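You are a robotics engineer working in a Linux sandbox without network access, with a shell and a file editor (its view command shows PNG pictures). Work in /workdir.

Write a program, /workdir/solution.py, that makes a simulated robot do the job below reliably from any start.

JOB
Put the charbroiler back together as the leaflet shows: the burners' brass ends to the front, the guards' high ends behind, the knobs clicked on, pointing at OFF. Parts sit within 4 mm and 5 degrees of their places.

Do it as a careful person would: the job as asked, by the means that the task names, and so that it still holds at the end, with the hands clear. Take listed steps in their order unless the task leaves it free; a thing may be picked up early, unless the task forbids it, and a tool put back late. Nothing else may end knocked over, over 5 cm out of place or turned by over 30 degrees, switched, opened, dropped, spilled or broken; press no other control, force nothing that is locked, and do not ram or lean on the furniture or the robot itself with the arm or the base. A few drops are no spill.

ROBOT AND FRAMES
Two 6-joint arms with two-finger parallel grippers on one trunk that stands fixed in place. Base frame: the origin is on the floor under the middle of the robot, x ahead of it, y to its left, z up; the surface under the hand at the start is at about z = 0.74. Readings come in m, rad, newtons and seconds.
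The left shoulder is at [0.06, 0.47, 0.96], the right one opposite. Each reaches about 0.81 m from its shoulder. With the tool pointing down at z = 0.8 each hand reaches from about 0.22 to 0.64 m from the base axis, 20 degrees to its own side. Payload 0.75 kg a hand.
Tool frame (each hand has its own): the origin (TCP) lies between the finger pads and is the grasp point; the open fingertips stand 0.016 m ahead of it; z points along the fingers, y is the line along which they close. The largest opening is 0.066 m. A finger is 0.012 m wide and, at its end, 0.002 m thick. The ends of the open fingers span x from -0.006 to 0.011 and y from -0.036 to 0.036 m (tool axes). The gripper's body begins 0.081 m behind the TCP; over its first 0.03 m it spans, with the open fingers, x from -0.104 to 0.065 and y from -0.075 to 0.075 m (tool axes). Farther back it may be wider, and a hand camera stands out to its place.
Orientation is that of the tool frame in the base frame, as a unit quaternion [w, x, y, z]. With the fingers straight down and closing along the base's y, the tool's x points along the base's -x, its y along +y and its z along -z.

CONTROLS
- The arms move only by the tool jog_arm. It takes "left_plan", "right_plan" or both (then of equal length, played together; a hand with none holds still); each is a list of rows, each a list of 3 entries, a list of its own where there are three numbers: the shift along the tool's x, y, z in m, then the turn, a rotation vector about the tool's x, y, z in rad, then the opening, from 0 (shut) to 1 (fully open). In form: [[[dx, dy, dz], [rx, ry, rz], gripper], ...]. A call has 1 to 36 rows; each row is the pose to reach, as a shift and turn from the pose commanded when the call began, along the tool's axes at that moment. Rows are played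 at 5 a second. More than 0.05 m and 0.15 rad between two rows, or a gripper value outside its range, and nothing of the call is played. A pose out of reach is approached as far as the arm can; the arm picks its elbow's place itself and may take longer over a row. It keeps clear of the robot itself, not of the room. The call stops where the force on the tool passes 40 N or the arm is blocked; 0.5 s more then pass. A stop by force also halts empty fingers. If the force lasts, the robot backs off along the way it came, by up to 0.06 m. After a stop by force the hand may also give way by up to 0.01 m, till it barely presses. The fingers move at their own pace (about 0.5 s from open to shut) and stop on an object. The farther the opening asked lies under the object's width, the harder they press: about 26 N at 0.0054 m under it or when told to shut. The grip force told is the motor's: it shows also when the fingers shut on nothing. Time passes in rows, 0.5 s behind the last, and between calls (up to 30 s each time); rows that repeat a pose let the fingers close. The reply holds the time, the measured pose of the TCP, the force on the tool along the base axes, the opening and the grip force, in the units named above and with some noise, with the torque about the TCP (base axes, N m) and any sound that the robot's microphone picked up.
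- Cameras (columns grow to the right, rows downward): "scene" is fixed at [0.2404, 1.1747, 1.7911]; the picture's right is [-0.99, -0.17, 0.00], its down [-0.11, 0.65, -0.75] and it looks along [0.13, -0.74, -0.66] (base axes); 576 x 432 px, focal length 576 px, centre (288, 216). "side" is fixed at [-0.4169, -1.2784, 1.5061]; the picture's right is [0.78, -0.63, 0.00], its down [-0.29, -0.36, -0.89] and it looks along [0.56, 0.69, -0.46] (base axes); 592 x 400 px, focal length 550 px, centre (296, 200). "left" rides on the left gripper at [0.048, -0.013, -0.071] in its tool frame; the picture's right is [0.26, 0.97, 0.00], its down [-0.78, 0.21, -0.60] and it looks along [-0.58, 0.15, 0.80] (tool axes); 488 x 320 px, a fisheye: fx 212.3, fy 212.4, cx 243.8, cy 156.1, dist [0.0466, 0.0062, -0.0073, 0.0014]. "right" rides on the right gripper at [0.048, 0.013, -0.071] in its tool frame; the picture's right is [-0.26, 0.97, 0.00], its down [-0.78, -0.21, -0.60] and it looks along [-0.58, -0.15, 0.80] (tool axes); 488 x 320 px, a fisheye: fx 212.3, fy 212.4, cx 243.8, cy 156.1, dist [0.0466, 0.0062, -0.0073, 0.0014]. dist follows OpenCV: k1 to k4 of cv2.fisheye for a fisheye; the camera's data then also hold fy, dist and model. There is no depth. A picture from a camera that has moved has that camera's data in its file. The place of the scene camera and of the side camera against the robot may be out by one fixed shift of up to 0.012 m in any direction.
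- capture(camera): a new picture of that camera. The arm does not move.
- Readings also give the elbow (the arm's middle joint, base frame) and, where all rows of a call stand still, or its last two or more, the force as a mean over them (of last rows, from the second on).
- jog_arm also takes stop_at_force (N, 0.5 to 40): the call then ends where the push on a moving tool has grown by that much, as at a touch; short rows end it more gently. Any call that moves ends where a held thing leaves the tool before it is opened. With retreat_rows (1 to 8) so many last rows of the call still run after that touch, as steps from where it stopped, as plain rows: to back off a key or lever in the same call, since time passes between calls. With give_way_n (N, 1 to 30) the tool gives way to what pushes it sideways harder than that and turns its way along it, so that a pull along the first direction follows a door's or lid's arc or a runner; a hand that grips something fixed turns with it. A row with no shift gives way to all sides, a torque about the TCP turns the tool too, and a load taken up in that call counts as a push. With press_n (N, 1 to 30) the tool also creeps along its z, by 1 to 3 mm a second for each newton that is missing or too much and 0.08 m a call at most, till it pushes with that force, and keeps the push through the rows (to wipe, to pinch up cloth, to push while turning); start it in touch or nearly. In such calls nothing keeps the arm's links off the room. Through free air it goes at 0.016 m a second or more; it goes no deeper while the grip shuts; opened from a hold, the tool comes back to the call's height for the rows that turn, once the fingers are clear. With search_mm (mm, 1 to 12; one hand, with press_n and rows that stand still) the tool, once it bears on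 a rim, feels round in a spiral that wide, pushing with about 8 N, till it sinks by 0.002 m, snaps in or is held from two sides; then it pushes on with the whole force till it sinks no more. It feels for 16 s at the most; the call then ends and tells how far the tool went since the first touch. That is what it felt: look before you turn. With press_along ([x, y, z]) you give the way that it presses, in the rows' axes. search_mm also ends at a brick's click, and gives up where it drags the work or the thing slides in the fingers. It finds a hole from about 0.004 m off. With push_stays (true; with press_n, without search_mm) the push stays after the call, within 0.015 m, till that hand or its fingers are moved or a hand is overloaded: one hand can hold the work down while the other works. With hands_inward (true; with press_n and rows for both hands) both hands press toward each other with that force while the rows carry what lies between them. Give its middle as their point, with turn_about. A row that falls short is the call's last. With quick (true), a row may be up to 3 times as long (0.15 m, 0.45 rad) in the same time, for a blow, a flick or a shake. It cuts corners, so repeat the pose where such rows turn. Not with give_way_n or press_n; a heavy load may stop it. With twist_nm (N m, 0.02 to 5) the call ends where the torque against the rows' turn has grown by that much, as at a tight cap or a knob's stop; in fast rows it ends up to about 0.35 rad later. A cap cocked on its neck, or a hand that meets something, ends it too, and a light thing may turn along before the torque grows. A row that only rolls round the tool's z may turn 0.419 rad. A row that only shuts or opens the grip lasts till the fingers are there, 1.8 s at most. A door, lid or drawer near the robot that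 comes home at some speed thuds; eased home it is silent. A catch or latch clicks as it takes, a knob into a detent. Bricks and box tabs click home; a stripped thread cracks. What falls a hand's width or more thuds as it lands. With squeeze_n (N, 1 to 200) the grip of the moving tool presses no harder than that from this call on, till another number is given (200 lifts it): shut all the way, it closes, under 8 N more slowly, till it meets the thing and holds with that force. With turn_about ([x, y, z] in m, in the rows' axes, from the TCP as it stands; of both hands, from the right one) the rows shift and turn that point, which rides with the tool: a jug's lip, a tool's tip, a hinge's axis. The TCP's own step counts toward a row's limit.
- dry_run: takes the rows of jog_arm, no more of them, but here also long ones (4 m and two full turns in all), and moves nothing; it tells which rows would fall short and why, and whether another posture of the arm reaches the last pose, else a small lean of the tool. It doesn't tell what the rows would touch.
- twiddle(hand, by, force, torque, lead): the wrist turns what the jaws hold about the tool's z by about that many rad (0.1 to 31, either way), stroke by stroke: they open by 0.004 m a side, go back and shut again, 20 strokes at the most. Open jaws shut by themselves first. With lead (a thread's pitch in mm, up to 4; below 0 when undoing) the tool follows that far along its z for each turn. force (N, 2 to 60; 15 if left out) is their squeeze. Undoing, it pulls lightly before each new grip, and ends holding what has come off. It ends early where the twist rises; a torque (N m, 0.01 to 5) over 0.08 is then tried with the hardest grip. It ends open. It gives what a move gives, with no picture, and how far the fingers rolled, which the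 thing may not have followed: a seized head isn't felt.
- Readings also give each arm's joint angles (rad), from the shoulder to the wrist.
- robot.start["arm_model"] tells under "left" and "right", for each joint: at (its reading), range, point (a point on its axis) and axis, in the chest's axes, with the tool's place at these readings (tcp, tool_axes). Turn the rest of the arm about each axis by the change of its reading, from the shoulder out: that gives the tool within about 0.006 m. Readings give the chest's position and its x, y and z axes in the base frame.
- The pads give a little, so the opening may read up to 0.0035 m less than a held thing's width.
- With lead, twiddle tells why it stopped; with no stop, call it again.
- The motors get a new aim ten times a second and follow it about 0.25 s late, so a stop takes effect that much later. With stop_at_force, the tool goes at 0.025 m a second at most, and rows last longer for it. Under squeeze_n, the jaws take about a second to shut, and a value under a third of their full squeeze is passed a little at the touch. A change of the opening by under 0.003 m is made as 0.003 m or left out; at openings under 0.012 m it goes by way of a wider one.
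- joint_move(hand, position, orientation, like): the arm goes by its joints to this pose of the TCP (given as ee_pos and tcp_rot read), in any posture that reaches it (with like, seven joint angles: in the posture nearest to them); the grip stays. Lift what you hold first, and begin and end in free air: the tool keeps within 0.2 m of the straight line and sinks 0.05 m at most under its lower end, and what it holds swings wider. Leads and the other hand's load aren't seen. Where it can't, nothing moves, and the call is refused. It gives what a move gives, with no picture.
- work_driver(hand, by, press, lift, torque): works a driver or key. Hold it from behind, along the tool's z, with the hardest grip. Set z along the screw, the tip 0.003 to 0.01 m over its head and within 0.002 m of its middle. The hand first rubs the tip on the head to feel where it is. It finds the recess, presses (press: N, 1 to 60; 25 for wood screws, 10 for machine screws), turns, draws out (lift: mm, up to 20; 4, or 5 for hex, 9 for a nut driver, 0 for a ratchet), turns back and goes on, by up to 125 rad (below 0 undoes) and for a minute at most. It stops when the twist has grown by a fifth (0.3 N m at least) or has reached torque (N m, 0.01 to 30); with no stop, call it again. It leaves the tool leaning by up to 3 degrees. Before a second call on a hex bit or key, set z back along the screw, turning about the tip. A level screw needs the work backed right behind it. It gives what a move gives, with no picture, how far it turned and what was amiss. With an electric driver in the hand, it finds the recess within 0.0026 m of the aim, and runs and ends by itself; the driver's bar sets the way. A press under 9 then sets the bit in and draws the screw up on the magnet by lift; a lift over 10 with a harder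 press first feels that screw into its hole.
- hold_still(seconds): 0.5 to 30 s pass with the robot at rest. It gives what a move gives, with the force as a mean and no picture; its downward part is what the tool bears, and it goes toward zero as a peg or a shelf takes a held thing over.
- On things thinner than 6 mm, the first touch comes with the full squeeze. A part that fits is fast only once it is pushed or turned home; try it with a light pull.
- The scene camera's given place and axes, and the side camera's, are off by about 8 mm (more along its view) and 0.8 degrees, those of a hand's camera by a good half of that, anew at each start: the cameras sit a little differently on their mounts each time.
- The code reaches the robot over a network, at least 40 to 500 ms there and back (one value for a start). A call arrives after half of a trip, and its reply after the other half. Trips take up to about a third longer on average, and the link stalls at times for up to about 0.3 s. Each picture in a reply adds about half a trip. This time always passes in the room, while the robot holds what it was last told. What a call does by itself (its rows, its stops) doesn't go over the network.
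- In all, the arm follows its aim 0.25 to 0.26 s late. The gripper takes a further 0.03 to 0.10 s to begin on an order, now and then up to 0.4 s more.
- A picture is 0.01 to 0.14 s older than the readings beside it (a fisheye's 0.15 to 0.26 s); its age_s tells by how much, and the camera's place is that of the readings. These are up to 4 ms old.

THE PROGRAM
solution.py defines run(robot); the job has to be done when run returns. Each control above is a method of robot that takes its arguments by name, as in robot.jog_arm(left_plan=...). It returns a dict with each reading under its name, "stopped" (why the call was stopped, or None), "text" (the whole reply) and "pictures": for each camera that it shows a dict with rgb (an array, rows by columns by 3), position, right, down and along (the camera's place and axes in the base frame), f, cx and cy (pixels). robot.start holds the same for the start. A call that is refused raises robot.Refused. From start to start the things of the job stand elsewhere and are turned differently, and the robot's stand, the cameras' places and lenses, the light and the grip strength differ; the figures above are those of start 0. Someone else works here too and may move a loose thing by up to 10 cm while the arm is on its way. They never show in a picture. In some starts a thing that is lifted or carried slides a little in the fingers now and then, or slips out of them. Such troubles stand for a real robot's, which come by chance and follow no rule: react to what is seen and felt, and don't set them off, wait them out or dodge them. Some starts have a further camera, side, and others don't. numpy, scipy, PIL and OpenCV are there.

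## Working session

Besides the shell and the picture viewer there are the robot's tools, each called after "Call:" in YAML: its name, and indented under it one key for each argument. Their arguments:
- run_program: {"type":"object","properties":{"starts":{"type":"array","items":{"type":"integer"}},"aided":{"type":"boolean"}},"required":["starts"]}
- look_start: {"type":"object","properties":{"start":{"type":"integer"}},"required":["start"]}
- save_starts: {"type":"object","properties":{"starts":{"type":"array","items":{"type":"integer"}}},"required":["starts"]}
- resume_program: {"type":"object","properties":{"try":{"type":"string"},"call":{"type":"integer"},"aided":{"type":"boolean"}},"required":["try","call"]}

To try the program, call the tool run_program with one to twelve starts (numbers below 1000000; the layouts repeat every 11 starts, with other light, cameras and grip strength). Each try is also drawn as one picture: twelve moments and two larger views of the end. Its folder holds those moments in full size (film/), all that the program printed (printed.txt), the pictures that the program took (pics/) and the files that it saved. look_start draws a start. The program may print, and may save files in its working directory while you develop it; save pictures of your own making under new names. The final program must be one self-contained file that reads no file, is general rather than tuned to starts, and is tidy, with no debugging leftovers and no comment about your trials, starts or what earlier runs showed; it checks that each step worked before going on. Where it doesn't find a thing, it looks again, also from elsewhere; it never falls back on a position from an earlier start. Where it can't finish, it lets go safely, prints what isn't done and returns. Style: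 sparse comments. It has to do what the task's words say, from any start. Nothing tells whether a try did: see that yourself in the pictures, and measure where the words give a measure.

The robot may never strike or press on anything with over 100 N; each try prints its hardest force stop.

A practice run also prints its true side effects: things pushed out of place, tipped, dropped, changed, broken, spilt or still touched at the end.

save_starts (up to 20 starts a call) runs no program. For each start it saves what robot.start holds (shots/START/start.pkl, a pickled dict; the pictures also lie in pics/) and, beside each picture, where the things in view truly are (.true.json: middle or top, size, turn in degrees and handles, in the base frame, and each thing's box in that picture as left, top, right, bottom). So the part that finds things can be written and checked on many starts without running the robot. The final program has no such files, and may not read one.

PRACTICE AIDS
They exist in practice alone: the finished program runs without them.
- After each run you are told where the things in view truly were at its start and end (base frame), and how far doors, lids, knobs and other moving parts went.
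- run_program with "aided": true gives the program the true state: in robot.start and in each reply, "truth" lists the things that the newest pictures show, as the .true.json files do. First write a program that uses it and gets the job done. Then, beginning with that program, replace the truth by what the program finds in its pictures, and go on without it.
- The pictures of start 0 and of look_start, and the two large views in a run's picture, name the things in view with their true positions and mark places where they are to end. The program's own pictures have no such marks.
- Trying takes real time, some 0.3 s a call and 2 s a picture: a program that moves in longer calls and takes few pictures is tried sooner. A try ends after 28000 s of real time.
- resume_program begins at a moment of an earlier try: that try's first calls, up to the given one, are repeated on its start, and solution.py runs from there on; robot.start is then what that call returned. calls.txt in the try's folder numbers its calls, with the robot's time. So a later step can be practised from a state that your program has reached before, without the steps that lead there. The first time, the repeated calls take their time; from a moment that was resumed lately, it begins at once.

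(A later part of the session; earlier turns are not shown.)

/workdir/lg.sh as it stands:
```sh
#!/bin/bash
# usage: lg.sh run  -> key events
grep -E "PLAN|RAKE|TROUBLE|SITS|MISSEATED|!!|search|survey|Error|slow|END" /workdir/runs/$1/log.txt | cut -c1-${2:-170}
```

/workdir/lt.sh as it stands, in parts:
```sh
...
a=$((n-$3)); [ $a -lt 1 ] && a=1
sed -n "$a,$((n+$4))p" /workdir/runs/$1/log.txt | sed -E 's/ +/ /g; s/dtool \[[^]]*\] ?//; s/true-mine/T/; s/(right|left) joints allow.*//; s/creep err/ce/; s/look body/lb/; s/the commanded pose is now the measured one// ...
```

Call:
run_program:
  starts: [77,78,79,80,81,82,83,84,85,86,87]
  aided: true

```text
start 77: the program ran to its end; ended at 2042 s after 966 calls; force stops 0; side effects: none; picture: runs/044_start77/film.png
truly, at the start (base frame, m): tube burner middle [0.237, 0.181, 0.752], turned -20.0 degrees; flame radiant middle [0.477, 0.206, 0.753], turned -3.0 degrees; tube burner middle [0.328, 0.224, 0.752], turned -9.0 degrees; flame radiant middle [0.56, 0.234, 0.753], turned 1.0 degrees; tube burner middle [0.406, 0.188, 0.752], turned 3.0 degrees; flame radiant middle [0.652, 0.233, 0.753], turned -169.0 degrees; cast iron grate middle [0.282, -0.463, 0.752], turned 10.0 degrees; cast iron grate middle [0.38, -0.46, 0.752], turned 0.0 degrees; cast iron grate middle [0.472, -0.457, 0.752], turned -2.0 degrees; cast iron grate middle [0.615, -0.457, 0.752], turned 2.0 degrees; cast iron grate middle [0.743, -0.365, 0.752], turned -160.0 degrees; splash guard middle [0.389, 0.393, 0.781], turned -93.0 degrees; splash guard middle [0.561, 0.514, 0.781], turned 57.0 degrees; grease trough middle [0.542, -0.752, 0.76], turned 164.0 degrees; gas knob middle [0.332, -0.68, 0.755], turned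 -136.0 degrees; gas knob middle [0.392, -0.64, 0.755], turned -90.0 degrees
truly, at the end (base frame, m): flame radiant middle [0.52, -0.219, 0.835], turned -90.0 degrees; tube burner middle [0.52, -0.021, 0.802], turned -90.0 degrees; flame radiant middle [0.52, -0.021, 0.835], turned -90.0 degrees; tube burner middle [0.519, -0.22, 0.802], turned -90.0 degrees; flame radiant middle [0.519, -0.119, 0.835], turned -90.0 degrees; cast iron grate middle [0.521, -0.241, 0.868], turned -90.0 degrees; cast iron grate middle [0.521, 0.001, 0.868], turned -90.0 degrees; cast iron grate middle [0.521, -0.182, 0.868], turned -90.0 degrees; cast iron grate middle [0.52, -0.058, 0.868], turned -90.0 degrees; cast iron grate middle [0.521, -0.119, 0.868], turned -90.0 degrees; splash guard middle [0.521, 0.039, 0.927], turned -90.0 degrees; splash guard middle [0.521, -0.279, 0.927], turned -90.0 degrees; grease trough middle [0.355, -0.12, 0.82], turned -90.0 degrees; gas knob middle [0.288, -0.02, 0.836], turned -90.0 degrees; gas knob middle [0.288, -0.22, 0.836], turned -90.0 degrees; gas knob middle [0.288, -0.12, 0.836], turned -90.0 degrees
all parts are in place
seated 335213 calls 966 sim 2042 cpu 234

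start 78: the program ran to its end; ended at 1910 s after 882 calls; force stops 0; side effects: none; picture: runs/044_start78/film.png
truly, at the start (base frame, m): tube burner middle [0.245, 0.263, 0.752], turned 27.0 degrees; flame radiant middle [0.474, 0.268, 0.753], turned -2.0 degrees; tube burner middle [0.343, 0.282, 0.752], turned -4.0 degrees; flame radiant middle [0.598, 0.252, 0.753], turned -4.0 degrees; tube burner middle [0.412, 0.251, 0.752], turned -1.0 degrees; flame radiant middle [0.678, 0.281, 0.753], turned 0.0 degrees; cast iron grate middle [0.263, -0.386, 0.752], turned 16.0 degrees; cast iron grate middle [0.374, -0.42, 0.752], turned -1.0 degrees; cast iron grate middle [0.467, -0.388, 0.752], turned 8.0 degrees; cast iron grate middle [0.573, -0.45, 0.752], turned 4.0 degrees; cast iron grate middle [0.698, -0.442, 0.752], turned 14.0 degrees; splash guard middle [0.441, 0.417, 0.781], turned -91.0 degrees; splash guard middle [0.367, 0.533, 0.781], turned -92.0 degrees; grease trough middle [0.625, -0.686, 0.76], turned -145.0 degrees; gas knob middle [0.267, -0.552, 0.755], turned -175.0 degrees; gas knob middle [0.35, -0.628, 0.755], turned -92.0 degrees
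truly, at the end (base frame, m): tube burner middle [0.519, -0.069, 0.802], turned -90.0 degrees; flame radiant middle [0.521, 0.029, 0.835], turned 90.0 degrees; tube burner middle [0.519, 0.03, 0.802], turned -90.0 degrees; flame radiant middle [0.52, -0.17, 0.835], turned -89.0 degrees; tube burner middle [0.52, -0.169, 0.802], turned -90.0 degrees; flame radiant middle [0.521, -0.07, 0.835], turned -90.0 degrees; cast iron grate middle [0.52, -0.191, 0.868], turned 90.0 degrees; cast iron grate middle [0.52, 0.051, 0.868], turned 90.0 degrees; cast iron grate middle [0.521, -0.131, 0.868], turned -90.0 degrees; cast iron grate middle [0.52, -0.009, 0.868], turned 90.0 degrees; cast iron grate middle [0.521, -0.069, 0.868], turned 90.0 degrees; splash guard middle [0.52, -0.229, 0.927], turned -90.0 degrees; splash guard middle [0.521, 0.089, 0.927], turned -90.0 degrees; grease trough middle [0.353, -0.072, 0.82], turned -90.0 degrees; gas knob middle [0.288, -0.07, 0.836], turned -90.0 degrees; gas knob middle [0.288, -0.17, 0.836], turned -90.0 degrees
all parts are in place
seated 335213 calls 882 sim 1910 cpu 228

start 79: the program ran to its end; ended at 2119 s after 993 calls; force stops 0; side effects: none; picture: runs/044_start79/film.png
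truly, at the start (base frame, m): tube burner middle [0.272, 0.256, 0.752], turned 3.0 degrees; flame radiant middle [0.53, 0.305, 0.753], turned 0.0 degrees; tube burner middle [0.367, 0.326, 0.752], turned 20.0 degrees; flame radiant middle [0.615, 0.333, 0.753], turned 5.0 degrees; tube burner middle [0.46, 0.319, 0.752], turned 3.0 degrees; flame radiant middle [0.692, 0.31, 0.753], turned 0.0 degrees; cast iron grate middle [0.331, -0.361, 0.752], turned 2.0 degrees; cast iron grate middle [0.431, -0.348, 0.752], turned -5.0 degrees; cast iron grate middle [0.529, -0.345, 0.752], turned 1.0 degrees; cast iron grate middle [0.628, -0.352, 0.752], turned -5.0 degrees; cast iron grate middle [0.762, -0.427, 0.752], turned 26.0 degrees; splash guard middle [0.467, 0.497, 0.781], turned -85.0 degrees; splash guard middle [0.473, 0.629, 0.781], turned 111.0 degrees; grease trough middle [0.663, -0.637, 0.76], turned -1.0 degrees; gas knob middle [0.323, -0.551, 0.755], turned -104.0 degrees; gas knob middle [0.457, -0.526, 0.755], turned -109.0 degrees
truly, at the end (base frame, m): tube burner middle [0.569, -0.021, 0.802], turned -90.0 degrees; flame radiant middle [0.57, 0.08, 0.835], turned 90.0 degrees; tube burner middle [0.569, -0.12, 0.802], turned -89.0 degrees; flame radiant middle [0.569, -0.119, 0.835], turned -90.0 degrees; tube burner middle [0.57, 0.08, 0.802], turned -91.0 degrees; flame radiant middle [0.571, -0.021, 0.835], turned -90.0 degrees; cast iron grate middle [0.571, -0.141, 0.868], turned 91.0 degrees; cast iron grate middle [0.571, 0.099, 0.868], turned -90.0 degrees; cast iron grate middle [0.571, -0.08, 0.868], turned -90.0 degrees; cast iron grate middle [0.571, 0.039, 0.868], turned -90.0 degrees; cast iron grate middle [0.571, -0.019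, 0.868], turned 90.0 degrees; splash guard middle [0.571, -0.179, 0.927], turned -90.0 degrees; splash guard middle [0.571, 0.139, 0.927], turned -90.0 degrees; grease trough middle [0.404, -0.02, 0.82], turned 90.0 degrees; gas knob middle [0.338, -0.12, 0.836], turned -90.0 degrees; gas knob middle [0.338, 0.08, 0.836], turned -90.0 degrees
the right arm was stopped
all parts are in place
seated 335213 calls 993 sim 2119 cpu 275

start 80: the program ran to its end; ended at 1987 s after 917 calls; force stops 0; side effects: none; picture: runs/044_start80/film.png
truly, at the start (base frame, m): tube burner middle [0.25, 0.279, 0.752], turned 4.0 degrees; flame radiant middle [0.479, 0.31, 0.753], turned -4.0 degrees; tube burner middle [0.338, 0.29, 0.752], turned 7.0 degrees; flame radiant middle [0.562, 0.313, 0.753], turned 3.0 degrees; tube burner middle [0.4, 0.328, 0.752], turned -5.0 degrees; flame radiant middle [0.7, 0.314, 0.753], turned -170.0 degrees; cast iron grate middle [0.245, -0.357, 0.752], turned 9.0 degrees; cast iron grate middle [0.381, -0.367, 0.752], turned 5.0 degrees; cast iron grate middle [0.475, -0.338, 0.752], turned 1.0 degrees; cast iron grate middle [0.586, -0.339, 0.752], turned -2.0 degrees; cast iron grate middle [0.75, -0.237, 0.752], turned -178.0 degrees; splash guard middle [0.456, 0.465, 0.781], turned -92.0 degrees; splash guard middle [0.404, 0.566, 0.781], turned -107.0 degrees; grease trough middle [0.67, -0.588, 0.76], turned -28.0 degrees; gas knob middle [0.287, -0.523, 0.755], turned 56.0 degrees; gas knob middle [0.362, -0.54, 0.755], turned -63.0 degrees
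truly, at the end (base frame, m): tube burner middle [0.519, -0.021, 0.802], turned -90.0 degrees; flame radiant middle [0.519, 0.08, 0.835], turned -90.0 degrees; tube burner middle [0.52, -0.12, 0.802], turned -90.0 degrees; flame radiant middle [0.519, -0.12, 0.835], turned 90.0 degrees; tube burner middle [0.519, 0.079, 0.802], turned -90.0 degrees; flame radiant middle [0.52, -0.019, 0.835], turned -90.0 degrees; cast iron grate middle [0.521, -0.141, 0.868], turned 90.0 degrees; cast iron grate middle [0.52, 0.101, 0.868], turned -90.0 degrees; cast iron grate middle [0.521, -0.082, 0.868], turned -90.0 degrees; cast iron grate middle [0.521, 0.04, 0.868], turned 90.0 degrees; cast iron grate middle [0.52, -0.019, 0.868], turned 90.0 degrees; splash guard middle [0.521, 0.139, 0.927], turned -90.0 degrees; splash guard middle [0.521, -0.179, 0.927], turned -90.0 degrees; grease trough middle [0.354, -0.021, 0.82], turned 90.0 degrees; gas knob middle [0.288, 0.08, 0.836], turned -91.0 degrees; gas knob middle [0.288, -0.12, 0.836], turned -90.0 degrees
a burner is not where it was seen
the right arm was stopped
all parts are in place
seated 335213 calls 917 sim 1987 cpu 256

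start 81: the program ran to its end; ended at 2142 s after 937 calls; force stops 0; side effects: none; picture: runs/044_start81/film.png
truly, at the start (base frame, m): tube burner middle [0.266, 0.234, 0.752], turned -9.0 degrees; flame radiant middle [0.516, 0.248, 0.753], turned -2.0 degrees; tube burner middle [0.35, 0.264, 0.752], turned -10.0 degrees; flame radiant middle [0.609, 0.263, 0.753], turned -2.0 degrees; tube burner middle [0.435, 0.287, 0.752], turned 6.0 degrees; flame radiant middle [0.684, 0.277, 0.753], turned 3.0 degrees; cast iron grate middle [0.319, -0.397, 0.752], turned -14.0 degrees; cast iron grate middle [0.437, -0.408, 0.752], turned -5.0 degrees; cast iron grate middle [0.525, -0.411, 0.752], turned 0.0 degrees; cast iron grate middle [0.607, -0.384, 0.752], turned -3.0 degrees; cast iron grate middle [0.772, -0.473, 0.752], turned 153.0 degrees; splash guard middle [0.516, 0.425, 0.781], turned -93.0 degrees; splash guard middle [0.523, 0.554, 0.781], turned -98.0 degrees; grease trough middle [0.442, -0.672, 0.76], turned -166.0 degrees; gas knob middle [0.325, -0.561, 0.755], turned -91.0 degrees; gas knob middle [0.413, -0.587, 0.755], turned 176.0 degrees
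truly, at the end (base frame, m): tube burner middle [0.569, -0.07, 0.802], turned -90.0 degrees; flame radiant middle [0.571, -0.17, 0.835], turned -90.0 degrees; tube burner middle [0.569, -0.169, 0.802], turned -90.0 degrees; flame radiant middle [0.57, 0.03, 0.835], turned 90.0 degrees; tube burner middle [0.571, 0.029, 0.802], turned -90.0 degrees; flame radiant middle [0.569, -0.07, 0.835], turned -90.0 degrees; cast iron grate middle [0.57, -0.191, 0.868], turned 90.0 degrees; cast iron grate middle [0.57, 0.051, 0.868], turned 90.0 degrees; cast iron grate middle [0.571, -0.13, 0.868], turned -90.0 degrees; cast iron grate middle [0.571, -0.007, 0.868], turned -90.0 degrees; cast iron grate middle [0.571, -0.069, 0.868], turned 90.0 degrees; splash guard middle [0.571, -0.229, 0.927], turned -90.0 degrees; splash guard middle [0.571, 0.089, 0.927], turned -90.0 degrees; grease trough middle [0.404, -0.07, 0.82], turned -91.0 degrees; gas knob middle [0.338, -0.17, 0.836], turned -91.0 degrees; gas knob middle [0.338, 0.03, 0.836], turned -90.0 degrees
the right arm was stopped
all parts are in place
seated 335213 calls 937 sim 2142 cpu 261

start 82: the program ran to its end; ended at 2387 s after 1048 calls; force stops 0; side effects: none; picture: runs/044_start82/film.png
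truly, at the start (base frame, m): tube burner middle [0.264, 0.413, 0.752], turned 11.0 degrees; flame radiant middle [0.47, 0.36, 0.753], turned 0.0 degrees; tube burner middle [0.337, 0.391, 0.752], turned -1.0 degrees; flame radiant middle [0.563, 0.355, 0.753], turned -1.0 degrees; tube burner middle [0.39, 0.332, 0.752], turned 7.0 degrees; flame radiant middle [0.658, 0.344, 0.753], turned -2.0 degrees; cast iron grate middle [0.257, -0.324, 0.752], turned -14.0 degrees; cast iron grate middle [0.378, -0.315, 0.752], turned 4.0 degrees; cast iron grate middle [0.474, -0.302, 0.752], turned -1.0 degrees; cast iron grate middle [0.555, -0.303, 0.752], turned 3.0 degrees; cast iron grate middle [0.697, -0.304, 0.752], turned 21.0 degrees; splash guard middle [0.457, 0.551, 0.781], turned -103.0 degrees; splash guard middle [0.439, 0.67, 0.781], turned -100.0 degrees; grease trough middle [0.698, -0.546, 0.76], turned 89.0 degrees; gas knob middle [0.334, -0.548, 0.755], turned -69.0 degrees; gas knob middle [0.397, -0.505, 0.755], turned -80.0 degrees
truly, at the end (base frame, m): tube burner middle [0.519, -0.069, 0.802], turned -90.0 degrees; flame radiant middle [0.52, 0.129, 0.835], turned -90.0 degrees; tube burner middle [0.519, 0.028, 0.802], turned -90.0 degrees; flame radiant middle [0.52, -0.069, 0.835], turned -90.0 degrees; tube burner middle [0.519, 0.129, 0.802], turned -90.0 degrees; flame radiant middle [0.519, 0.03, 0.835], turned 90.0 degrees; cast iron grate middle [0.521, -0.09, 0.868], turned 90.0 degrees; cast iron grate middle [0.52, 0.15, 0.868], turned -90.0 degrees; cast iron grate middle [0.521, -0.029, 0.868], turned -90.0 degrees; cast iron grate middle [0.521, 0.092, 0.868], turned 90.0 degrees; cast iron grate middle [0.521, 0.03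, 0.868], turned 90.0 degrees; splash guard middle [0.521, 0.189, 0.927], turned -90.0 degrees; splash guard middle [0.521, -0.129, 0.927], turned -90.0 degrees; grease trough middle [0.354, 0.029, 0.82], turned 90.0 degrees; gas knob middle [0.288, -0.07, 0.836], turned -91.0 degrees; gas knob middle [0.288, 0.13, 0.836], turned -91.0 degrees
a grate does not hang right in the fingers
a grate slipped out of the fingers
a knob does not hang right in the fingers
all parts are in place
seated 335213 calls 1048 sim 2386 cpu 310

start 83: the program ran to its end; ended at 2194 s after 942 calls; force stops 0; side effects: none; picture: runs/044_start83/film.png
truly, at the start (base frame, m): tube burner middle [0.263, 0.283, 0.752], turned 171.0 degrees; flame radiant middle [0.473, 0.283, 0.753], turned -1.0 degrees; tube burner middle [0.343, 0.322, 0.752], turned -2.0 degrees; flame radiant middle [0.548, 0.3, 0.753], turned -2.0 degrees; tube burner middle [0.405, 0.297, 0.752], turned 6.0 degrees; flame radiant middle [0.652, 0.382, 0.753], turned 12.0 degrees; cast iron grate middle [0.236, -0.345, 0.752], turned -1.0 degrees; cast iron grate middle [0.36, -0.356, 0.752], turned 8.0 degrees; cast iron grate middle [0.472, -0.344, 0.752], turned -7.0 degrees; cast iron grate middle [0.699, -0.322, 0.752], turned 93.0 degrees; cast iron grate middle [0.697, -0.423, 0.752], turned 97.0 degrees; splash guard middle [0.418, 0.48, 0.781], turned -93.0 degrees; splash guard middle [0.426, 0.543, 0.781], turned -89.0 degrees; grease trough middle [0.609, -0.603, 0.76], turned -15.0 degrees; gas knob middle [0.244, -0.509, 0.755], turned -144.0 degrees; gas knob middle [0.38, -0.572, 0.755], turned 119.0 degrees
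truly, at the end (base frame, m): tube burner middle [0.52, -0.019, 0.802], turned -90.0 degrees; flame radiant middle [0.521, 0.078, 0.835], turned 90.0 degrees; tube burner middle [0.52, 0.079, 0.802], turned -90.0 degrees; flame radiant middle [0.52, -0.119, 0.835], turned -90.0 degrees; tube burner middle [0.519, -0.12, 0.802], turned -90.0 degrees; flame radiant middle [0.521, -0.019, 0.835], turned 90.0 degrees; cast iron grate middle [0.521, -0.14, 0.868], turned 91.0 degrees; cast iron grate middle [0.521, 0.099, 0.868], turned -90.0 degrees; cast iron grate middle [0.521, -0.081, 0.868], turned -90.0 degrees; cast iron grate middle [0.521, -0.019, 0.868], turned 90.0 degrees; cast iron grate middle [0.52, 0.041, 0.868], turned -90.0 degrees; splash guard middle [0.522, 0.139, 0.927], turned -90.0 degrees; splash guard middle [0.519, -0.179, 0.927], turned -90.0 degrees; grease trough middle [0.353, -0.022, 0.82], turned 90.0 degrees; gas knob middle [0.288, 0.08, 0.836], turned -89.0 degrees; gas knob middle [0.288, -0.12, 0.836], turned -91.0 degrees
all parts are in place
seated 335213 calls 942 sim 2194 cpu 234

start 84: the program ran to its end; ended at 2750 s after 1558 calls; force stops 0; side effects: none; picture: runs/044_start84/film.png
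truly, at the start (base frame, m): tube burner middle [0.243, 0.202, 0.752], turned -1.0 degrees; flame radiant middle [0.525, 0.209, 0.753], turned 3.0 degrees; tube burner middle [0.397, 0.243, 0.752], turned 0.0 degrees; flame radiant middle [0.611, 0.183, 0.753], turned 5.0 degrees; tube burner middle [0.448, 0.224, 0.752], turned -5.0 degrees; flame radiant middle [0.702, 0.22, 0.753], turned -1.0 degrees; cast iron grate middle [0.33, -0.451, 0.752], turned 11.0 degrees; cast iron grate middle [0.432, -0.432, 0.752], turned 2.0 degrees; cast iron grate middle [0.514, -0.468, 0.752], turned -2.0 degrees; cast iron grate middle [0.62, -0.445, 0.752], turned -4.0 degrees; cast iron grate middle [0.769, -0.457, 0.752], turned -9.0 degrees; splash guard middle [0.568, 0.373, 0.781], turned -84.0 degrees; splash guard middle [0.467, 0.457, 0.781], turned -85.0 degrees; grease trough middle [0.588, -0.708, 0.76], turned -94.0 degrees; gas knob middle [0.283, -0.617, 0.755], turned 109.0 degrees; gas knob middle [0.423, -0.627, 0.755], turned -123.0 degrees
truly, at the end (base frame, m): tube burner middle [0.571, -0.119, 0.802], turned -90.0 degrees; flame radiant middle [0.571, -0.22, 0.835], turned -90.0 degrees; tube burner middle [0.57, -0.219, 0.802], turned -90.0 degrees; flame radiant middle [0.57, -0.021, 0.835], turned -90.0 degrees; tube burner middle [0.569, -0.021, 0.802], turned -90.0 degrees; flame radiant middle [0.569, -0.12, 0.835], turned -90.0 degrees; cast iron grate middle [0.571, -0.241, 0.868], turned -90.0 degrees; cast iron grate middle [0.57, 0.0, 0.868], turned -90.0 degrees; cast iron grate middle [0.571, -0.18, 0.868], turned 90.0 degrees; cast iron grate middle [0.569, -0.059, 0.868], turned -90.0 degrees; cast iron grate middle [0.571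, -0.12, 0.868], turned -90.0 degrees; splash guard middle [0.568, 0.373, 0.781], turned -84.0 degrees; splash guard middle [0.572, -0.279, 0.927], turned -90.0 degrees; grease trough middle [0.588, -0.708, 0.76], turned -94.0 degrees; gas knob middle [0.283, -0.617, 0.755], turned 109.0 degrees; gas knob middle [0.423, -0.627, 0.755], turned -123.0 degrees
a burner slipped out of the fingers
a radiant is not where it was seen
a grate is not where it was seen
not done: guards, troughs, knobs
seated 335000 calls 1558 sim 2750 cpu 350

start 85: the program ran to its end; ended at 2257 s after 969 calls; force stops 0; side effects: none; picture: runs/044_start85/film.png
truly, at the start (base frame, m): tube burner middle [0.307, 0.322, 0.752], turned 2.0 degrees; flame radiant middle [0.522, 0.364, 0.753], turned -5.0 degrees; tube burner middle [0.387, 0.345, 0.752], turned -4.0 degrees; flame radiant middle [0.604, 0.335, 0.753], turned 3.0 degrees; tube burner middle [0.45, 0.371, 0.752], turned 3.0 degrees; flame radiant middle [0.699, 0.343, 0.753], turned 6.0 degrees; cast iron grate middle [0.281, -0.293, 0.752], turned 164.0 degrees; cast iron grate middle [0.414, -0.3, 0.752], turned -3.0 degrees; cast iron grate middle [0.511, -0.307, 0.752], turned -5.0 degrees; cast iron grate middle [0.641, -0.29, 0.752], turned -164.0 degrees; cast iron grate middle [0.769, -0.313, 0.752], turned 9.0 degrees; splash guard middle [0.528, 0.516, 0.781], turned -90.0 degrees; splash guard middle [0.544, 0.64, 0.781], turned -130.0 degrees; grease trough middle [0.654, -0.486, 0.76], turned 176.0 degrees; gas knob middle [0.364, -0.475, 0.755], turned -72.0 degrees; gas knob middle [0.494, -0.55, 0.755], turned -112.0 degrees
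truly, at the end (base frame, m): tube burner middle [0.57, 0.03, 0.802], turned -89.0 degrees; flame radiant middle [0.571, -0.07, 0.835], turned 90.0 degrees; tube burner middle [0.569, -0.07, 0.802], turned -90.0 degrees; flame radiant middle [0.569, 0.129, 0.835], turned 90.0 degrees; tube burner middle [0.569, 0.129, 0.802], turned -90.0 degrees; flame radiant middle [0.569, 0.031, 0.835], turned 90.0 degrees; cast iron grate middle [0.571, -0.091, 0.868], turned -90.0 degrees; cast iron grate middle [0.571, 0.151, 0.868], turned -90.0 degrees; cast iron grate middle [0.571, -0.031, 0.868], turned -90.0 degrees; cast iron grate middle [0.571, 0.091, 0.868], turned -90.0 degrees; cast iron grate middle [0.57, 0.031, 0.868], turned 90.0 degrees; splash guard middle [0.572, 0.189, 0.927], turned -90.0 degrees; splash guard middle [0.571, -0.129, 0.927], turned -90.0 degrees; grease trough middle [0.403, 0.028, 0.82], turned -90.0 degrees; gas knob middle [0.338, -0.07, 0.836], turned -90.0 degrees; gas knob middle [0.338, 0.03, 0.836], turned -90.0 degrees
a burner is not where it was seen
a burner does not hang right in the fingers
all parts are in place
seated 335213 calls 969 sim 2257 cpu 330

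start 86: the program ran to its end; ended at 2503 s after 1032 calls; force stops 0; side effects: none; picture: runs/044_start86/film.png
truly, at the start (base frame, m): tube burner middle [0.259, 0.4, 0.752], turned 13.0 degrees; flame radiant middle [0.48, 0.339, 0.753], turned -1.0 degrees; tube burner middle [0.335, 0.333, 0.752], turned 2.0 degrees; flame radiant middle [0.556, 0.37, 0.753], turned -3.0 degrees; tube burner middle [0.4, 0.347, 0.752], turned -2.0 degrees; flame radiant middle [0.671, 0.358, 0.753], turned -3.0 degrees; cast iron grate middle [0.274, -0.329, 0.752], turned 1.0 degrees; cast iron grate middle [0.365, -0.306, 0.752], turned -5.0 degrees; cast iron grate middle [0.466, -0.286, 0.752], turned 4.0 degrees; cast iron grate middle [0.56, -0.31, 0.752], turned 0.0 degrees; cast iron grate middle [0.752, -0.357, 0.752], turned -88.0 degrees; splash guard middle [0.471, 0.527, 0.781], turned -91.0 degrees; splash guard middle [0.556, 0.594, 0.781], turned -81.0 degrees; grease trough middle [0.671, -0.553, 0.76], turned -131.0 degrees; gas knob middle [0.293, -0.532, 0.755], turned -43.0 degrees; gas knob middle [0.361, -0.515, 0.755], turned -108.0 degrees
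truly, at the end (base frame, m): tube burner middle [0.521, 0.129, 0.802], turned -90.0 degrees; flame radiant middle [0.52, 0.129, 0.835], turned 90.0 degrees; tube burner middle [0.521, -0.069, 0.802], turned -90.0 degrees; flame radiant middle [0.521, -0.069, 0.835], turned -90.0 degrees; tube burner middle [0.52, 0.031, 0.802], turned -90.0 degrees; flame radiant middle [0.521, 0.03, 0.835], turned 90.0 degrees; cast iron grate middle [0.52, -0.091, 0.868], turned 90.0 degrees; cast iron grate middle [0.521, 0.15, 0.868], turned -90.0 degrees; cast iron grate middle [0.521, -0.029, 0.868], turned -90.0 degrees; cast iron grate middle [0.521, 0.09, 0.868], turned -90.0 degrees; cast iron grate middle [0.521, 0.03, 0.868], turned 90.0 degrees; splash guard middle [0.521, 0.189, 0.927], turned -90.0 degrees; splash guard middle [0.521, -0.129, 0.927], turned -90.0 degrees; grease trough middle [0.353, 0.03, 0.82], turned -90.0 degrees; gas knob middle [0.288, 0.13, 0.836], turned -90.0 degrees; gas knob middle [0.288, 0.03, 0.836], turned -89.0 degrees
a burner slipped out of the fingers
a grate does not hang right in the fingers
all parts are in place
seated 335213 calls 1032 sim 2503 cpu 325

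start 87: the program ran to its end; ended at 2238 s after 975 calls; force stops 0; side effects: none; picture: runs/044_start87/film.png
truly, at the start (base frame, m): tube burner middle [0.253, 0.328, 0.752], turned 21.0 degrees; flame radiant middle [0.476, 0.312, 0.753], turned -5.0 degrees; tube burner middle [0.33, 0.31, 0.752], turned 0.0 degrees; flame radiant middle [0.565, 0.293, 0.753], turned 4.0 degrees; tube burner middle [0.395, 0.317, 0.752], turned 9.0 degrees; flame radiant middle [0.661, 0.279, 0.753], turned 1.0 degrees; cast iron grate middle [0.231, -0.341, 0.752], turned 10.0 degrees; cast iron grate middle [0.361, -0.356, 0.752], turned 8.0 degrees; cast iron grate middle [0.483, -0.349, 0.752], turned -2.0 degrees; cast iron grate middle [0.56, -0.36, 0.752], turned 0.0 degrees; cast iron grate middle [0.745, -0.377, 0.752], turned 53.0 degrees; splash guard middle [0.384, 0.483, 0.781], turned -92.0 degrees; splash guard middle [0.501, 0.576, 0.781], turned -92.0 degrees; grease trough middle [0.528, -0.652, 0.76], turned -165.0 degrees; gas knob middle [0.297, -0.572, 0.755], turned -158.0 degrees; gas knob middle [0.384, -0.552, 0.755], turned -92.0 degrees
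truly, at the end (base frame, m): tube burner middle [0.519, 0.081, 0.802], turned -90.0 degrees; flame radiant middle [0.519, -0.12, 0.835], turned 90.0 degrees; tube burner middle [0.519, -0.02, 0.802], turned -90.0 degrees; flame radiant middle [0.521, 0.079, 0.835], turned 90.0 degrees; tube burner middle [0.52, -0.12, 0.802], turned -90.0 degrees; flame radiant middle [0.519, -0.019, 0.835], turned 90.0 degrees; cast iron grate middle [0.521, -0.141, 0.868], turned -90.0 degrees; cast iron grate middle [0.522, 0.1, 0.868], turned -90.0 degrees; cast iron grate middle [0.521, -0.082, 0.868], turned -90.0 degrees; cast iron grate middle [0.52, 0.04, 0.868], turned 91.0 degrees; cast iron grate middle [0.521, -0.019, 0.868], turned 90.0 degrees; splash guard middle [0.521, -0.179, 0.927], turned -90.0 degrees; splash guard middle [0.522, 0.139, 0.927], turned -90.0 degrees; grease trough middle [0.355, -0.02, 0.82], turned -90.0 degrees; gas knob middle [0.288, -0.12, 0.836], turned -91.0 degrees; gas knob middle [0.288, 0.08, 0.836], turned -91.0 degrees
the right arm was stopped
a knob is not where it was seen
all parts are in place
seated 335213 calls 975 sim 2237 cpu 247
```

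```bash
cd /workdir; ./lg.sh 044_start84 150 | tail -32 | head -14; for s in 79 80 81 87; do grep -B3 -A2 "!!" runs/044_start$s/log.txt | sed -E 's/ +/ /g' | cut -c1-230; echo; done
```

```text
1136 MISSEATED guard [0. 0. 0. 0. 0. 0.] true-mine [ 1.9 -1.2  2.1] yaw 0.1
1136 PLAN guard [ 571. -275.  884.] cost 0.6 0.1s seat 0 r p-16 r0 o14 w2 t0 z0 op7.0 h50 | r p-16 r0 o14 w2 t6 z1 op7.0 h39
1150 PLAN guard [ 574. -272.  943.] cost 0.4 0.1s seat 0 r p-16 r-0 o13 w2 t6 z1 op7.0 h39
1176 MISSEATED guard [0. 0. 0. 0. 0. 0.] true-mine [ 1.9 -1.2  2.1] yaw 0.1
1176 PLAN guard [ 571. -275.  884.] cost 0.6 0.1s seat 0 r p-16 r0 o14 w2 t0 z0 op7.0 h50 | r p-16 r0 o14 w2 t6 z1 op7.0 h39
1190 PLAN guard [ 573. -273.  942.] cost 0.4 0.1s seat 0 r p-17 r-0 o13 w2 t6 z1 op7.0 h39
1212 MISSEATED guard [0. 0. 0. 0. 0. 0.] true-mine [ 1.9 -1.2  2.1] yaw 0.1
1212 PLAN guard [ 571. -275.  884.] cost 0.6 0.1s seat 0 r p-16 r0 o14 w2 t0 z0 op7.0 h50 | r p-16 r0 o14 w2 t6 z1 op7.0 h39
1229 PLAN guard [ 572. -275.  938.] cost 0.4 0.1s seat 0 r p-17 r-0 o14 w2 t6 z1 op7.0 h39
1252 MISSEATED guard [0. 0. 0. 0. 0. 0.] true-mine [ 1.9 -1.2  2.1] yaw 0.1
1252 PLAN guard [ 571. -275.  884.] cost 0.6 0.1s seat 0 r p-16 r0 o14 w2 t0 z0 op7.0 h50 | r p-16 r0 o14 w2 t6 z1 op7.0 h39
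1266 PLAN guard [ 573. -274.  942.] cost 0.4 0.1s seat 0 r p-16 r-0 o13 w2 t6 z1 op7.0 h39
1299 MISSEATED guard [0. 0. 0. 0. 0. 0.] true-mine [ 2.9 -1.2  2.1] yaw 0.1
1299 PLAN guard [ 571. -275.  884.] cost 0.6 0.1s seat 0 r p-16 r0 o14 w2 t0 z0 op7.0 h50 | r p-16 r0 o14 w2 t6 z1 op7.0 h39
 632 creep err [1.3 0.4 0.7] [-0.3 0. -0.1]
 633 creep err [ 0.9 -1.1 1.3] [-0.5 -0.2 -0.3]
 634 fingers 0.0 -> 11.7 F33 moved [-0.1 -0.8 0.4 0.2 0. 0. ]
 636 !! jog_arm stopped in row 30 (right hand): the held thing left the tool; the commanded pose is now the measured one right joints allow a turn about the tool's z of: [1.222, -4.887] / stopped in row 30 (right hand): the held t
 638 creep err [-3.8 1.6 -5.4] [ 0.5 0.8 -0. ]
 639 look body n0 s0.00 dtool [0. 0. 0. 0. 0. 0.]
--
 864 look body n461 s0.68 dtool [ 0.2 -0.4 0.1 0. 0.1 -0. ] | load s0.64/3 d[ 0.1 0. -0. -0.1 -0.4 -0.1] | x-1.9 y-2.6,-2.4 z22.2,22.3 true-mine [ 0.7 -0.2 -0. ] yaw -0.3
 868 creep err [ 0.1 -0.2 0.8] [-0.2 -0.3 0.1]
 869 look body n461 s0.71 dtool [ 0.1 0. 0. 0. 0. -0.1] | load s0.68/3 d[ 0. 0. -0.3 0.1 0.1 -0. ] | x-0.0 y-0.2,-0.1 z14.9,15.0 true-mine [ 0.8 -0.6 0.2] yaw -0.1
 870 !! jog_arm None right joints allow a turn about the tool's z of: [2.269, -3.665] / the right tool went since the first touch: [0.0009, -0.0049, -0.0004]
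 871 look body n378 s0.70 dtool [-0.1 -0.2 0. -0. -0. 0.1] | load s0.68/3 d[-0. -0.1 -0. 0.6 1.3 0.1] | x5.8 y0.1,-0.7 z12.4,13.0 true-mine [ 1.2 -0.1 0.5] yaw -0.6
 875 creep err [-10.1 2.9 -1.3] [-0.3 1.1 0.5]
 876 look body n447 s0.71 dtool [-0.1 0.2 -0. -0. -0. -0.1] | load s0.64/3 d[-0.2 0. -0. -0.5 -0.3 0. ] | x-9.6 y3.2,3.5 z12.8,12.3 true-mine [ 1.1 -0.1 0.6] yaw -0.4
 879 creep err [-0.2 -0.6 0.3] [ 0.2 -0.2 0.1]
 880 look body n467 s0.66 dtool [ 0.2 -0. -0. -0. 0. -0. ] | load s0.69/3 d[ 0. 0. -0.1 0. -0.4 0. ] | x-0.3 y-0.6,-0.5 z14.1,14.4 true-mine [ 1.1 -0.1 -0. ] yaw -0.1
 881 !! jog_arm stopped in row 4 (right hand): it sank and bears again, or is held from two sides; the commanded pose is now the measured one right joints allow a turn about the tool's z of: [2.269, -3.665] / the right tool went s
 882 look body n445 s0.58 dtool [-0.1 -0.1 0.1 0. -0. 0. ] | load s0.59/3 d[ 0.1 -0.1 -0.3 0.4 0.6 -0. ] | x0.2 y0.4,0.3 z0.2,0.9 true-mine [0.8 0. 0.6] yaw 0.2
 884 creep err [ 2.3 -1.1 -0.4] [ 0. 0.2 -0.2]
--
 908 look body n618 s0.62 dtool [-0.1 0. -0.2 -0. -0. 0.1] | load s0.72/3 d[-0.1 -0.1 0.2 0.1 0.3 -0. ] | x0.5 y1.8,1.7 z14.0,13.7 true: none near
 912 creep err [0.9 0.3 0.6] [-0.1 0.4 -0.3]
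 913 look body n616 s0.62 dtool [ 0.1 0. 0. 0. 0. -0. ] | load s0.74/3 d[-0. -0. 0.1 0. 0.1 0. ] | x0.8 y0.4,0.2 z14.4,14.1 true: none near
 914 !! jog_arm None right joints allow a turn about the tool's z of: [1.92, -4.014] / the right tool went since the first touch: [0.0003, -0.0008, -0.0005]
 915 look body n588 s0.64 dtool [ 0.2 0.2 -0. -0. -0. -0.1] | load s0.71/3 d[ 0. 0.1 -0.6 0.8 0.9 -0.1] | x3.1 y3.8,3.8 z13.4,12.9 true: none near
 919 creep err [ 1.6 -1.8 -0.6] [-0.8 -0.5 -0.2]
 920 look body n576 s0.64 dtool [-0.2 -0.1 0. 0. 0. 0.1] | load s0.72/3 d[-0.1 -0.1 0.1 -0.5 0.2 0.1] | x1.7 y-1.7,-1.9 z13.0,13.1 true: none near
 924 creep err [-0.7 -0.5 -1.7] [-0.4 0.4 -0.2]
 925 look body n602 s0.60 dtool [-0.1 -0.1 -0. 0. -0. 0. ] | load s0.72/3 d[-0.1 -0. 0.1 -0.1 0.4 0. ] | x-0.6 y-0.6,-0.8 z12.3,11.8 true: none near
 926 !! jog_arm stopped in row 4 (right hand): it sank and bears again, or is held from two sides; the commanded pose is now the measured one right joints allow a turn about the tool's z of: [1.92, -4.014] / the right tool went si
 927 look body n572 s0.56 dtool [ 0.1 0.1 -0.1 0. -0. -0. ] | load s0.72/3 d[ 0.1 0. -0.4 -0.4 0.3 0. ] | x-0.9 y0.3,0.2 z1.4,0.7 true: none near
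 929 creep err [-1.5 -0.8 -1.8] [ 0.2 0.2 -0.1]
--
 980 look body n430 s0.53 dtool [-0. 0.3 0.2 -0.1 0.1 -0. ] | load s0.68/3 d[ 0. 0. -0.1 -0. 0. 0.1] | x1.1 y-0.8,-0.8 z14.5,14.4 true-mine [ 0.5 -0.8 0.8] yaw -0.0
 983 creep err [-0.4 0.3 1.1] [ 0.4 0.4 -0.1]
 984 look body n435 s0.54 dtool [-0.3 -0.2 0. 0. -0. 0. ] | load s0.67/3 d[ 0. -0. -0.1 -0.1 0.1 -0. ] | x-0.2 y0.1,0.0 z15.1,14.8 true-mine [ 0.8 -0.5 0.3] yaw 0.1
 985 !! jog_arm stopped in row 4 (left hand): it sank and bears again, or is held from two sides; the commanded pose is now the measured one left joints allow a turn about the tool's z of: [4.014, -1.92] / the left tool went since
 986 look body n419 s0.56 dtool [ 0.1 0. -0.2 0. 0. 0. ] | load s0.69/3 d[ 0.2 0. -0.4 -0.2 0.2 0.1] | x-0.0 y0.0,-0.3 z0.7,0.1 true-mine [ 0.4 -0.5 0.8] yaw 0.6
 988 creep err [-0.8 0.6 -4.1] [ 0.4 0.6 -0.3]

 631 creep err [ 0.1 -0.3 0.7] [-0.4 0.5 -0. ]
 632 creep err [ 0.4 -0.6 1.1] [-0.5 0.6 -0.1]
 633 fingers 0.0 -> 12.9 F33 moved [ 0.1 0.6 0.1 -0.3 0.1 0.1]
 634 !! jog_arm stopped in row 36 (right hand): the held thing left the tool; the commanded pose is now the measured one right joints allow a turn about the tool's z of: [2.269, -3.665] / stopped in row 36 (right hand): the held t
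 636 creep err [-2.9 -0.6 -6.2] [ 0.1 0.9 -0.4]
 637 look body n0 s0.00 dtool [0. 0. 0. 0. 0. 0.]
--
 852 look body n545 s0.70 dtool [-0.1 -0.3 0.1 0. 0. -0. ] | load s0.70/3 d[ 0. -0. -0.2 0.1 0.2 -0.1] | x0.4 y-0.3,-0.0 z27.5,27.3 true-mine [ 0.7 -0.6 -0.2] yaw 0.6
 853 creep err [ 0.4 -0.2 0.8] [-0.4 0.7 0.2]
 854 look body n515 s0.69 dtool [ 0.1 -0.2 0.1 0. 0. -0. ] | load s0.68/3 d[-0.1 -0. 0.2 0. 0.1 0. ] | x0.4 y-0.6,-0.5 z14.5,14.0 true-mine [ 0.5 -0.5 -0. ] yaw -0.1
 855 !! jog_arm stopped in row 4 (right hand): it sank and bears again, or is held from two sides; the commanded pose is now the measured one right joints allow a turn about the tool's z of: [2.094, -4.014] / the right tool went s
 856 look body n498 s0.65 dtool [ 0.1 0. -0. -0. 0. -0. ] | load s0.69/3 d[ 0.1 -0. -0.3 0.2 0.4 -0. ] | x-0.3 y0.3,0.5 z1.3,0.6 true-mine [ 1.1 -0.2 0.3] yaw -0.2
 858 creep err [ 0.2 -0. -4.3] [-0.4 0.3 -0. ]
--
 876 look body n650 s0.69 dtool [-0.2 -0. 0.2 0. 0.1 -0. ] | load s0.67/3 d[-0.1 0. 0.1 -0.1 0.1 0.1] | x-0.2 y-0.9,-1.0 z25.8,25.6 true: none near
 878 creep err [ 0.5 0.3 -0.4] [-0.3 0.4 -0.1]
 879 look body n628 s0.67 dtool [ 0. 0.1 -0. 0. 0. 0. ] | load s0.69/3 d[-0.1 -0. 0.1 0.1 0.2 -0. ] | x0.4 y0.4,0.3 z13.6,13.2 true: none near
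 880 !! jog_arm stopped in row 4 (right hand): it sank and bears again, or is held from two sides; the commanded pose is now the measured one right joints allow a turn about the tool's z of: [1.92, -4.014] / the right tool went si
 881 look body n612 s0.65 dtool [ 0.3 -0.1 -0.3 0. -0.1 0.1] | load s0.71/3 d[-0. -0. -0.1 -0.7 0. 0. ] | x-0.5 y0.2,0.1 z1.2,0.4 true: none near
 883 creep err [-0.3 -1.5 -4. ] [ 0.1 -0.2 0.1]
--
 905 look body n387 s0.62 dtool [ 0.4 -0.1 -0.1 0. 0. -0.1] | load s0.78/3 d[ 0.1 0. -0.4 0.2 -0. 0. ] | x-1.3 y-0.9,-0.8 z24.7,24.6 true-mine [ 1.3 -1.1 -0.5] yaw -0.1
 907 creep err [-0.3 -0.1 0.1] [-0.5 0.4 0.3]
 908 look body n353 s0.65 dtool [ 0.1 -0.1 0.3 0. 0.1 0. ] | load s0.80/3 d[ 0.1 0. -0.1 -0. -0. 0. ] | x-0.3 y-0.0,0.1 z13.9,13.7 true-mine [ 1.2 -1. -0.6] yaw -0.3
 909 !! jog_arm stopped in row 4 (right hand): it sank and bears again, or is held from two sides; the commanded pose is now the measured one right joints allow a turn about the tool's z of: [0.349, -5.585] / the right tool went s
 910 look body n309 s0.62 dtool [ 0. 0.2 0.2 -0. 0. 0. ] | load s0.76/3 d[-0.3 0. -0.2 -0.3 -2.9 -0.1] | x0.4 y0.3,0.3 z1.2,1.0 true-mine [ 0.6 -0.6 0.1] yaw -0.9
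 912 creep err [-1.3 -0.5 -7. ] [-0.4 0.4 0. ]

 615 creep err [ 0.7 -0.1 -0.3] [ 0.3 -0.6 0.3]
 616 creep err [-0.5 -0.6 0.7] [ 0. -0.5 0.1]
 617 fingers 0.0 -> 11.8 F33 moved [ 0.8 1.3 0.7 -0.1 0. -0.2]
 619 !! jog_arm stopped in row 25 (right hand): the held thing left the tool; the commanded pose is now the measured one right joints allow a turn about the tool's z of: [4.887, -1.047] / stopped in row 25 (right hand): the held t
 621 creep err [-3.1 -1.7 -4.6] [-0.6 0.6 0.5]
 622 look body n39 s0.98 dtool [0. 0. 0. 0. 0. 0.]
--
 860 look body n472 s0.61 dtool [ 0.2 -0.4 0.1 0.1 0.1 -0.1] | load s0.60/3 d[ 0. 0. 0.3 -0.1 -0.2 0. ] | x-0.0 y-0.1,0.0 z24.8,24.9 true-mine [0.9 0. 0.3] yaw -0.1
 863 creep err [-0.5 -0.3 0.6] [-0.6 0.5 0.1]
 864 look body n453 s0.60 dtool [-0. 0.2 -0.2 -0. 0. -0. ] | load s0.64/3 d[-0.1 -0. -0. -0.1 0.1 -0. ] | x-0.5 y-0.2,-0.1 z14.8,14.4 true-mine [ 1.2 -0. 0.6] yaw -0.0
 865 !! jog_arm stopped in row 4 (right hand): it sank and bears again, or is held from two sides; the commanded pose is now the measured one right joints allow a turn about the tool's z of: [2.094, -3.84] / the right tool went si
 866 look body n454 s0.58 dtool [-0.1 -0. 0. 0. 0. -0.1] | load s0.64/3 d[-0.1 -0.1 -0.5 0.7 1.9 -0. ] | x0.2 y0.4,0.3 z0.1,-0.3 true-mine [ 0.6 -0.2 1.3] yaw -0.8
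 868 creep err [ 0.9 -0.7 -2.8] [-0.7 -0.4 0.1]
--
 887 look body n557 s0.63 dtool [ 0.4 -0.1 -0.2 0. 0.1 0. ] | load s0.66/3 d[-0. -0. 0.2 -0.1 0.1 0.1] | x0.4 y-2.1,-2.3 z23.2,22.8 true: none near
 891 creep err [-0.5 0.3 -1. ] [-0.5 0.6 -0.1]
 892 look body n564 s0.62 dtool [ 0.2 -0. -0.2 -0. 0.1 0.1] | load s0.60/3 d[-0. -0. 0.1 -0.1 -0.1 -0. ] | x-0.8 y0.3,0.3 z13.0,12.6 true: none near
 893 !! jog_arm stopped in row 4 (right hand): it sank and bears again, or is held from two sides; the commanded pose is now the measured one right joints allow a turn about the tool's z of: [1.92, -4.014] / the right tool went si
 894 look body n508 s0.58 dtool [ 0.3 0. -0.2 0. 0. 0. ] | load s0.63/3 d[-0.2 -0.1 -0.4 0.4 3.6 -0. ] | x-1.2 y0.0,-0.2 z1.7,-0.1 true: none near
 896 creep err [-0.3 -0.3 -5.2] [-0.1 -0. 0.3]
--
 925 look body n157 s0.73 dtool [-0.1 0.2 0. -0.1 -0. 0. ] | load s0.49/3 d[-0.1 -0. 0.2 -0.3 -0.3 -0.1] | x-0.5 y-2.1,-2.0 z12.0,11.6 true-mine [-0.1 -0.4 0.4] yaw -0.0
 927 creep err [ 0.1 -0.4 1.4] [0.1 0.3 0.2]
 928 look body n150 s0.69 dtool [-0. -0.1 -0.1 0. -0. 0. ] | load s0.51/3 d[ 0. 0. 0.1 0.1 -0.3 0. ] | x-0.0 y-0.3,-0.1 z15.4,15.0 true-mine [ 0.5 -0. 1. ] yaw -0.1
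 929 !! jog_arm stopped in row 4 (right hand): it sank and bears again, or is held from two sides; the commanded pose is now the measured one right joints allow a turn about the tool's z of: [4.887, -1.047] / the right tool went s
 930 look body n132 s0.68 dtool [ 0. -0. -0. 0. 0. -0.] | load s0.49/3 d[-0.3 0.3 -0. -0.2 -0.9 0.1] | x0.1 y-0.1,-0.3 z-0.3,-0.3 true-mine [ 0.5 -0.4 1.5] yaw 0.5
 932 creep err [ 0. 0.3 -3.8] [-0.1 -0.1 0. ]

 620 creep err [ 0. 0.1 -0. ] [-0.7 0.4 0. ]
 621 creep err [-0.9 -0.3 1.1] [-0.7 0.8 0. ]
 622 fingers 0.0 -> 12.8 F31 moved [ 0.4 0.6 0.7 -0.1 0.1 0.5]
 623 !! jog_arm stopped in row 19 (right hand): the held thing left the tool; the commanded pose is now the measured one right joints allow a turn about the tool's z of: [0.873, -5.236] / stopped in row 19 (right hand): the held t
 625 creep err [-2.4 0.8 -5.2] [-0.2 0.7 -0. ]
 626 look body n0 s0.00 dtool [0. 0. 0. 0. 0. 0.]
--
 906 look body n461 s0.65 dtool [ 0.6 0.1 0.5 0.1 0.1 -0.2] | load s0.68/3 d[ 0. 0. 0.1 0. -0.1 0. ] | x-1.2 y0.4,0.6 z13.9,14.0 true-mine [ 1.1 -0.8 -0.7] yaw -0.1
 907 creep err [0.2 0.2 0.3] [-0.3 -0.1 0.1]
 908 look body n468 s0.69 dtool [-0. -0.2 0.1 0. 0. 0.1] | load s0.66/3 d[-0.1 -0. 0.1 0. 0. 0. ] | x0.2 y0.0,0.0 z13.9,13.9 true-mine [ 0.7 -0.3 -0.7] yaw 0.1
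 909 !! jog_arm stopped in row 4 (right hand): it sank and bears again, or is held from two sides; the commanded pose is now the measured one right joints allow a turn about the tool's z of: [2.094, -3.84] / the right tool went si
 910 look body n455 s0.60 dtool [ 0.2 0.1 0.2 -0. 0. -0. ] | load s0.66/3 d[ 0. -0.1 -0.3 0.3 0.9 -0.1] | x-0.1 y0.4,0.1 z1.1,1.2 true-mine [ 1.1 -0.4 0.1] yaw -0.5
 912 creep err [-0.4 -0.5 -3. ] [-0.4 0.4 0.2]
--
 932 look body n605 s0.68 dtool [ 0.4 0.2 -0.2 0. 0. 0. ] | load s0.71/3 d[ 0. 0.1 -0.4 0.2 0.2 0. ] | x1.6 y-2.2,-2.3 z24.2,24.0 true: none near
 936 creep err [ 0.5 -0.3 0.1] [-0.3 0.3 -0.1]
 937 look body n580 s0.65 dtool [-0.1 0.1 -0.1 0. 0. 0. ] | load s0.71/3 d[ 0. -0. 0.2 0. -0.1 0. ] | x0.6 y-0.2,-0.2 z13.8,13.7 true: none near
 938 !! jog_arm stopped in row 4 (right hand): it sank and bears again, or is held from two sides; the commanded pose is now the measured one right joints allow a turn about the tool's z of: [1.92, -4.189] / the right tool went si
 939 look body n581 s0.68 dtool [-0.2 -0. 0.3 0. 0.1 -0.1] | load s0.70/3 d[ 0. -0. -0.3 0.9 0.6 -0. ] | x-0.0 y0.1,0.2 z0.9,0.5 true: none near
 941 creep err [-1.5 -1.1 -2.7] [-0.1 0.1 0.1]
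--
 961 look body n265 s0.61 dtool [-0.4 -0.1 0.3 -0. -0.1 -0. ] | load s0.80/3 d[ 0.2 0. -0.1 0. -0.1 -0. ] | x0.5 y-1.2,-1.2 z22.6,22.5 true-mine [ 1.1 0.1 -1.3] yaw -0.9
 965 creep err [-0.4 -0.4 -1.6] [-0.6 0.6 -0.1]
 966 look body n228 s0.62 dtool [-0.1 -0.1 -0.1 0. -0. 0. ] | load s0.77/3 d[-0. 0. 0. -0. -0. 0.] | x-0.3 y-0.3,-0.4 z12.5,12.1 true-mine [ 0.8 0.1 -1.1] yaw -0.8
 967 !! jog_arm stopped in row 4 (right hand): it sank and bears again, or is held from two sides; the commanded pose is now the measured one right joints allow a turn about the tool's z of: [3.491, -2.618] / the right tool went s
 968 look body n199 s0.64 dtool [-0.1 0. -0.1 -0. -0. -0. ] | load s0.78/3 d[ 0.3 0. -0.7 0.1 1.3 -0.1] | x-0.1 y-0.5,-0.6 z1.5,1.4 true-mine [ 0.7 -0.8 -0.3] yaw -0.8
 970 creep err [-0.3 0.1 -3.9] [-0.2 0.2 -0.1]
```

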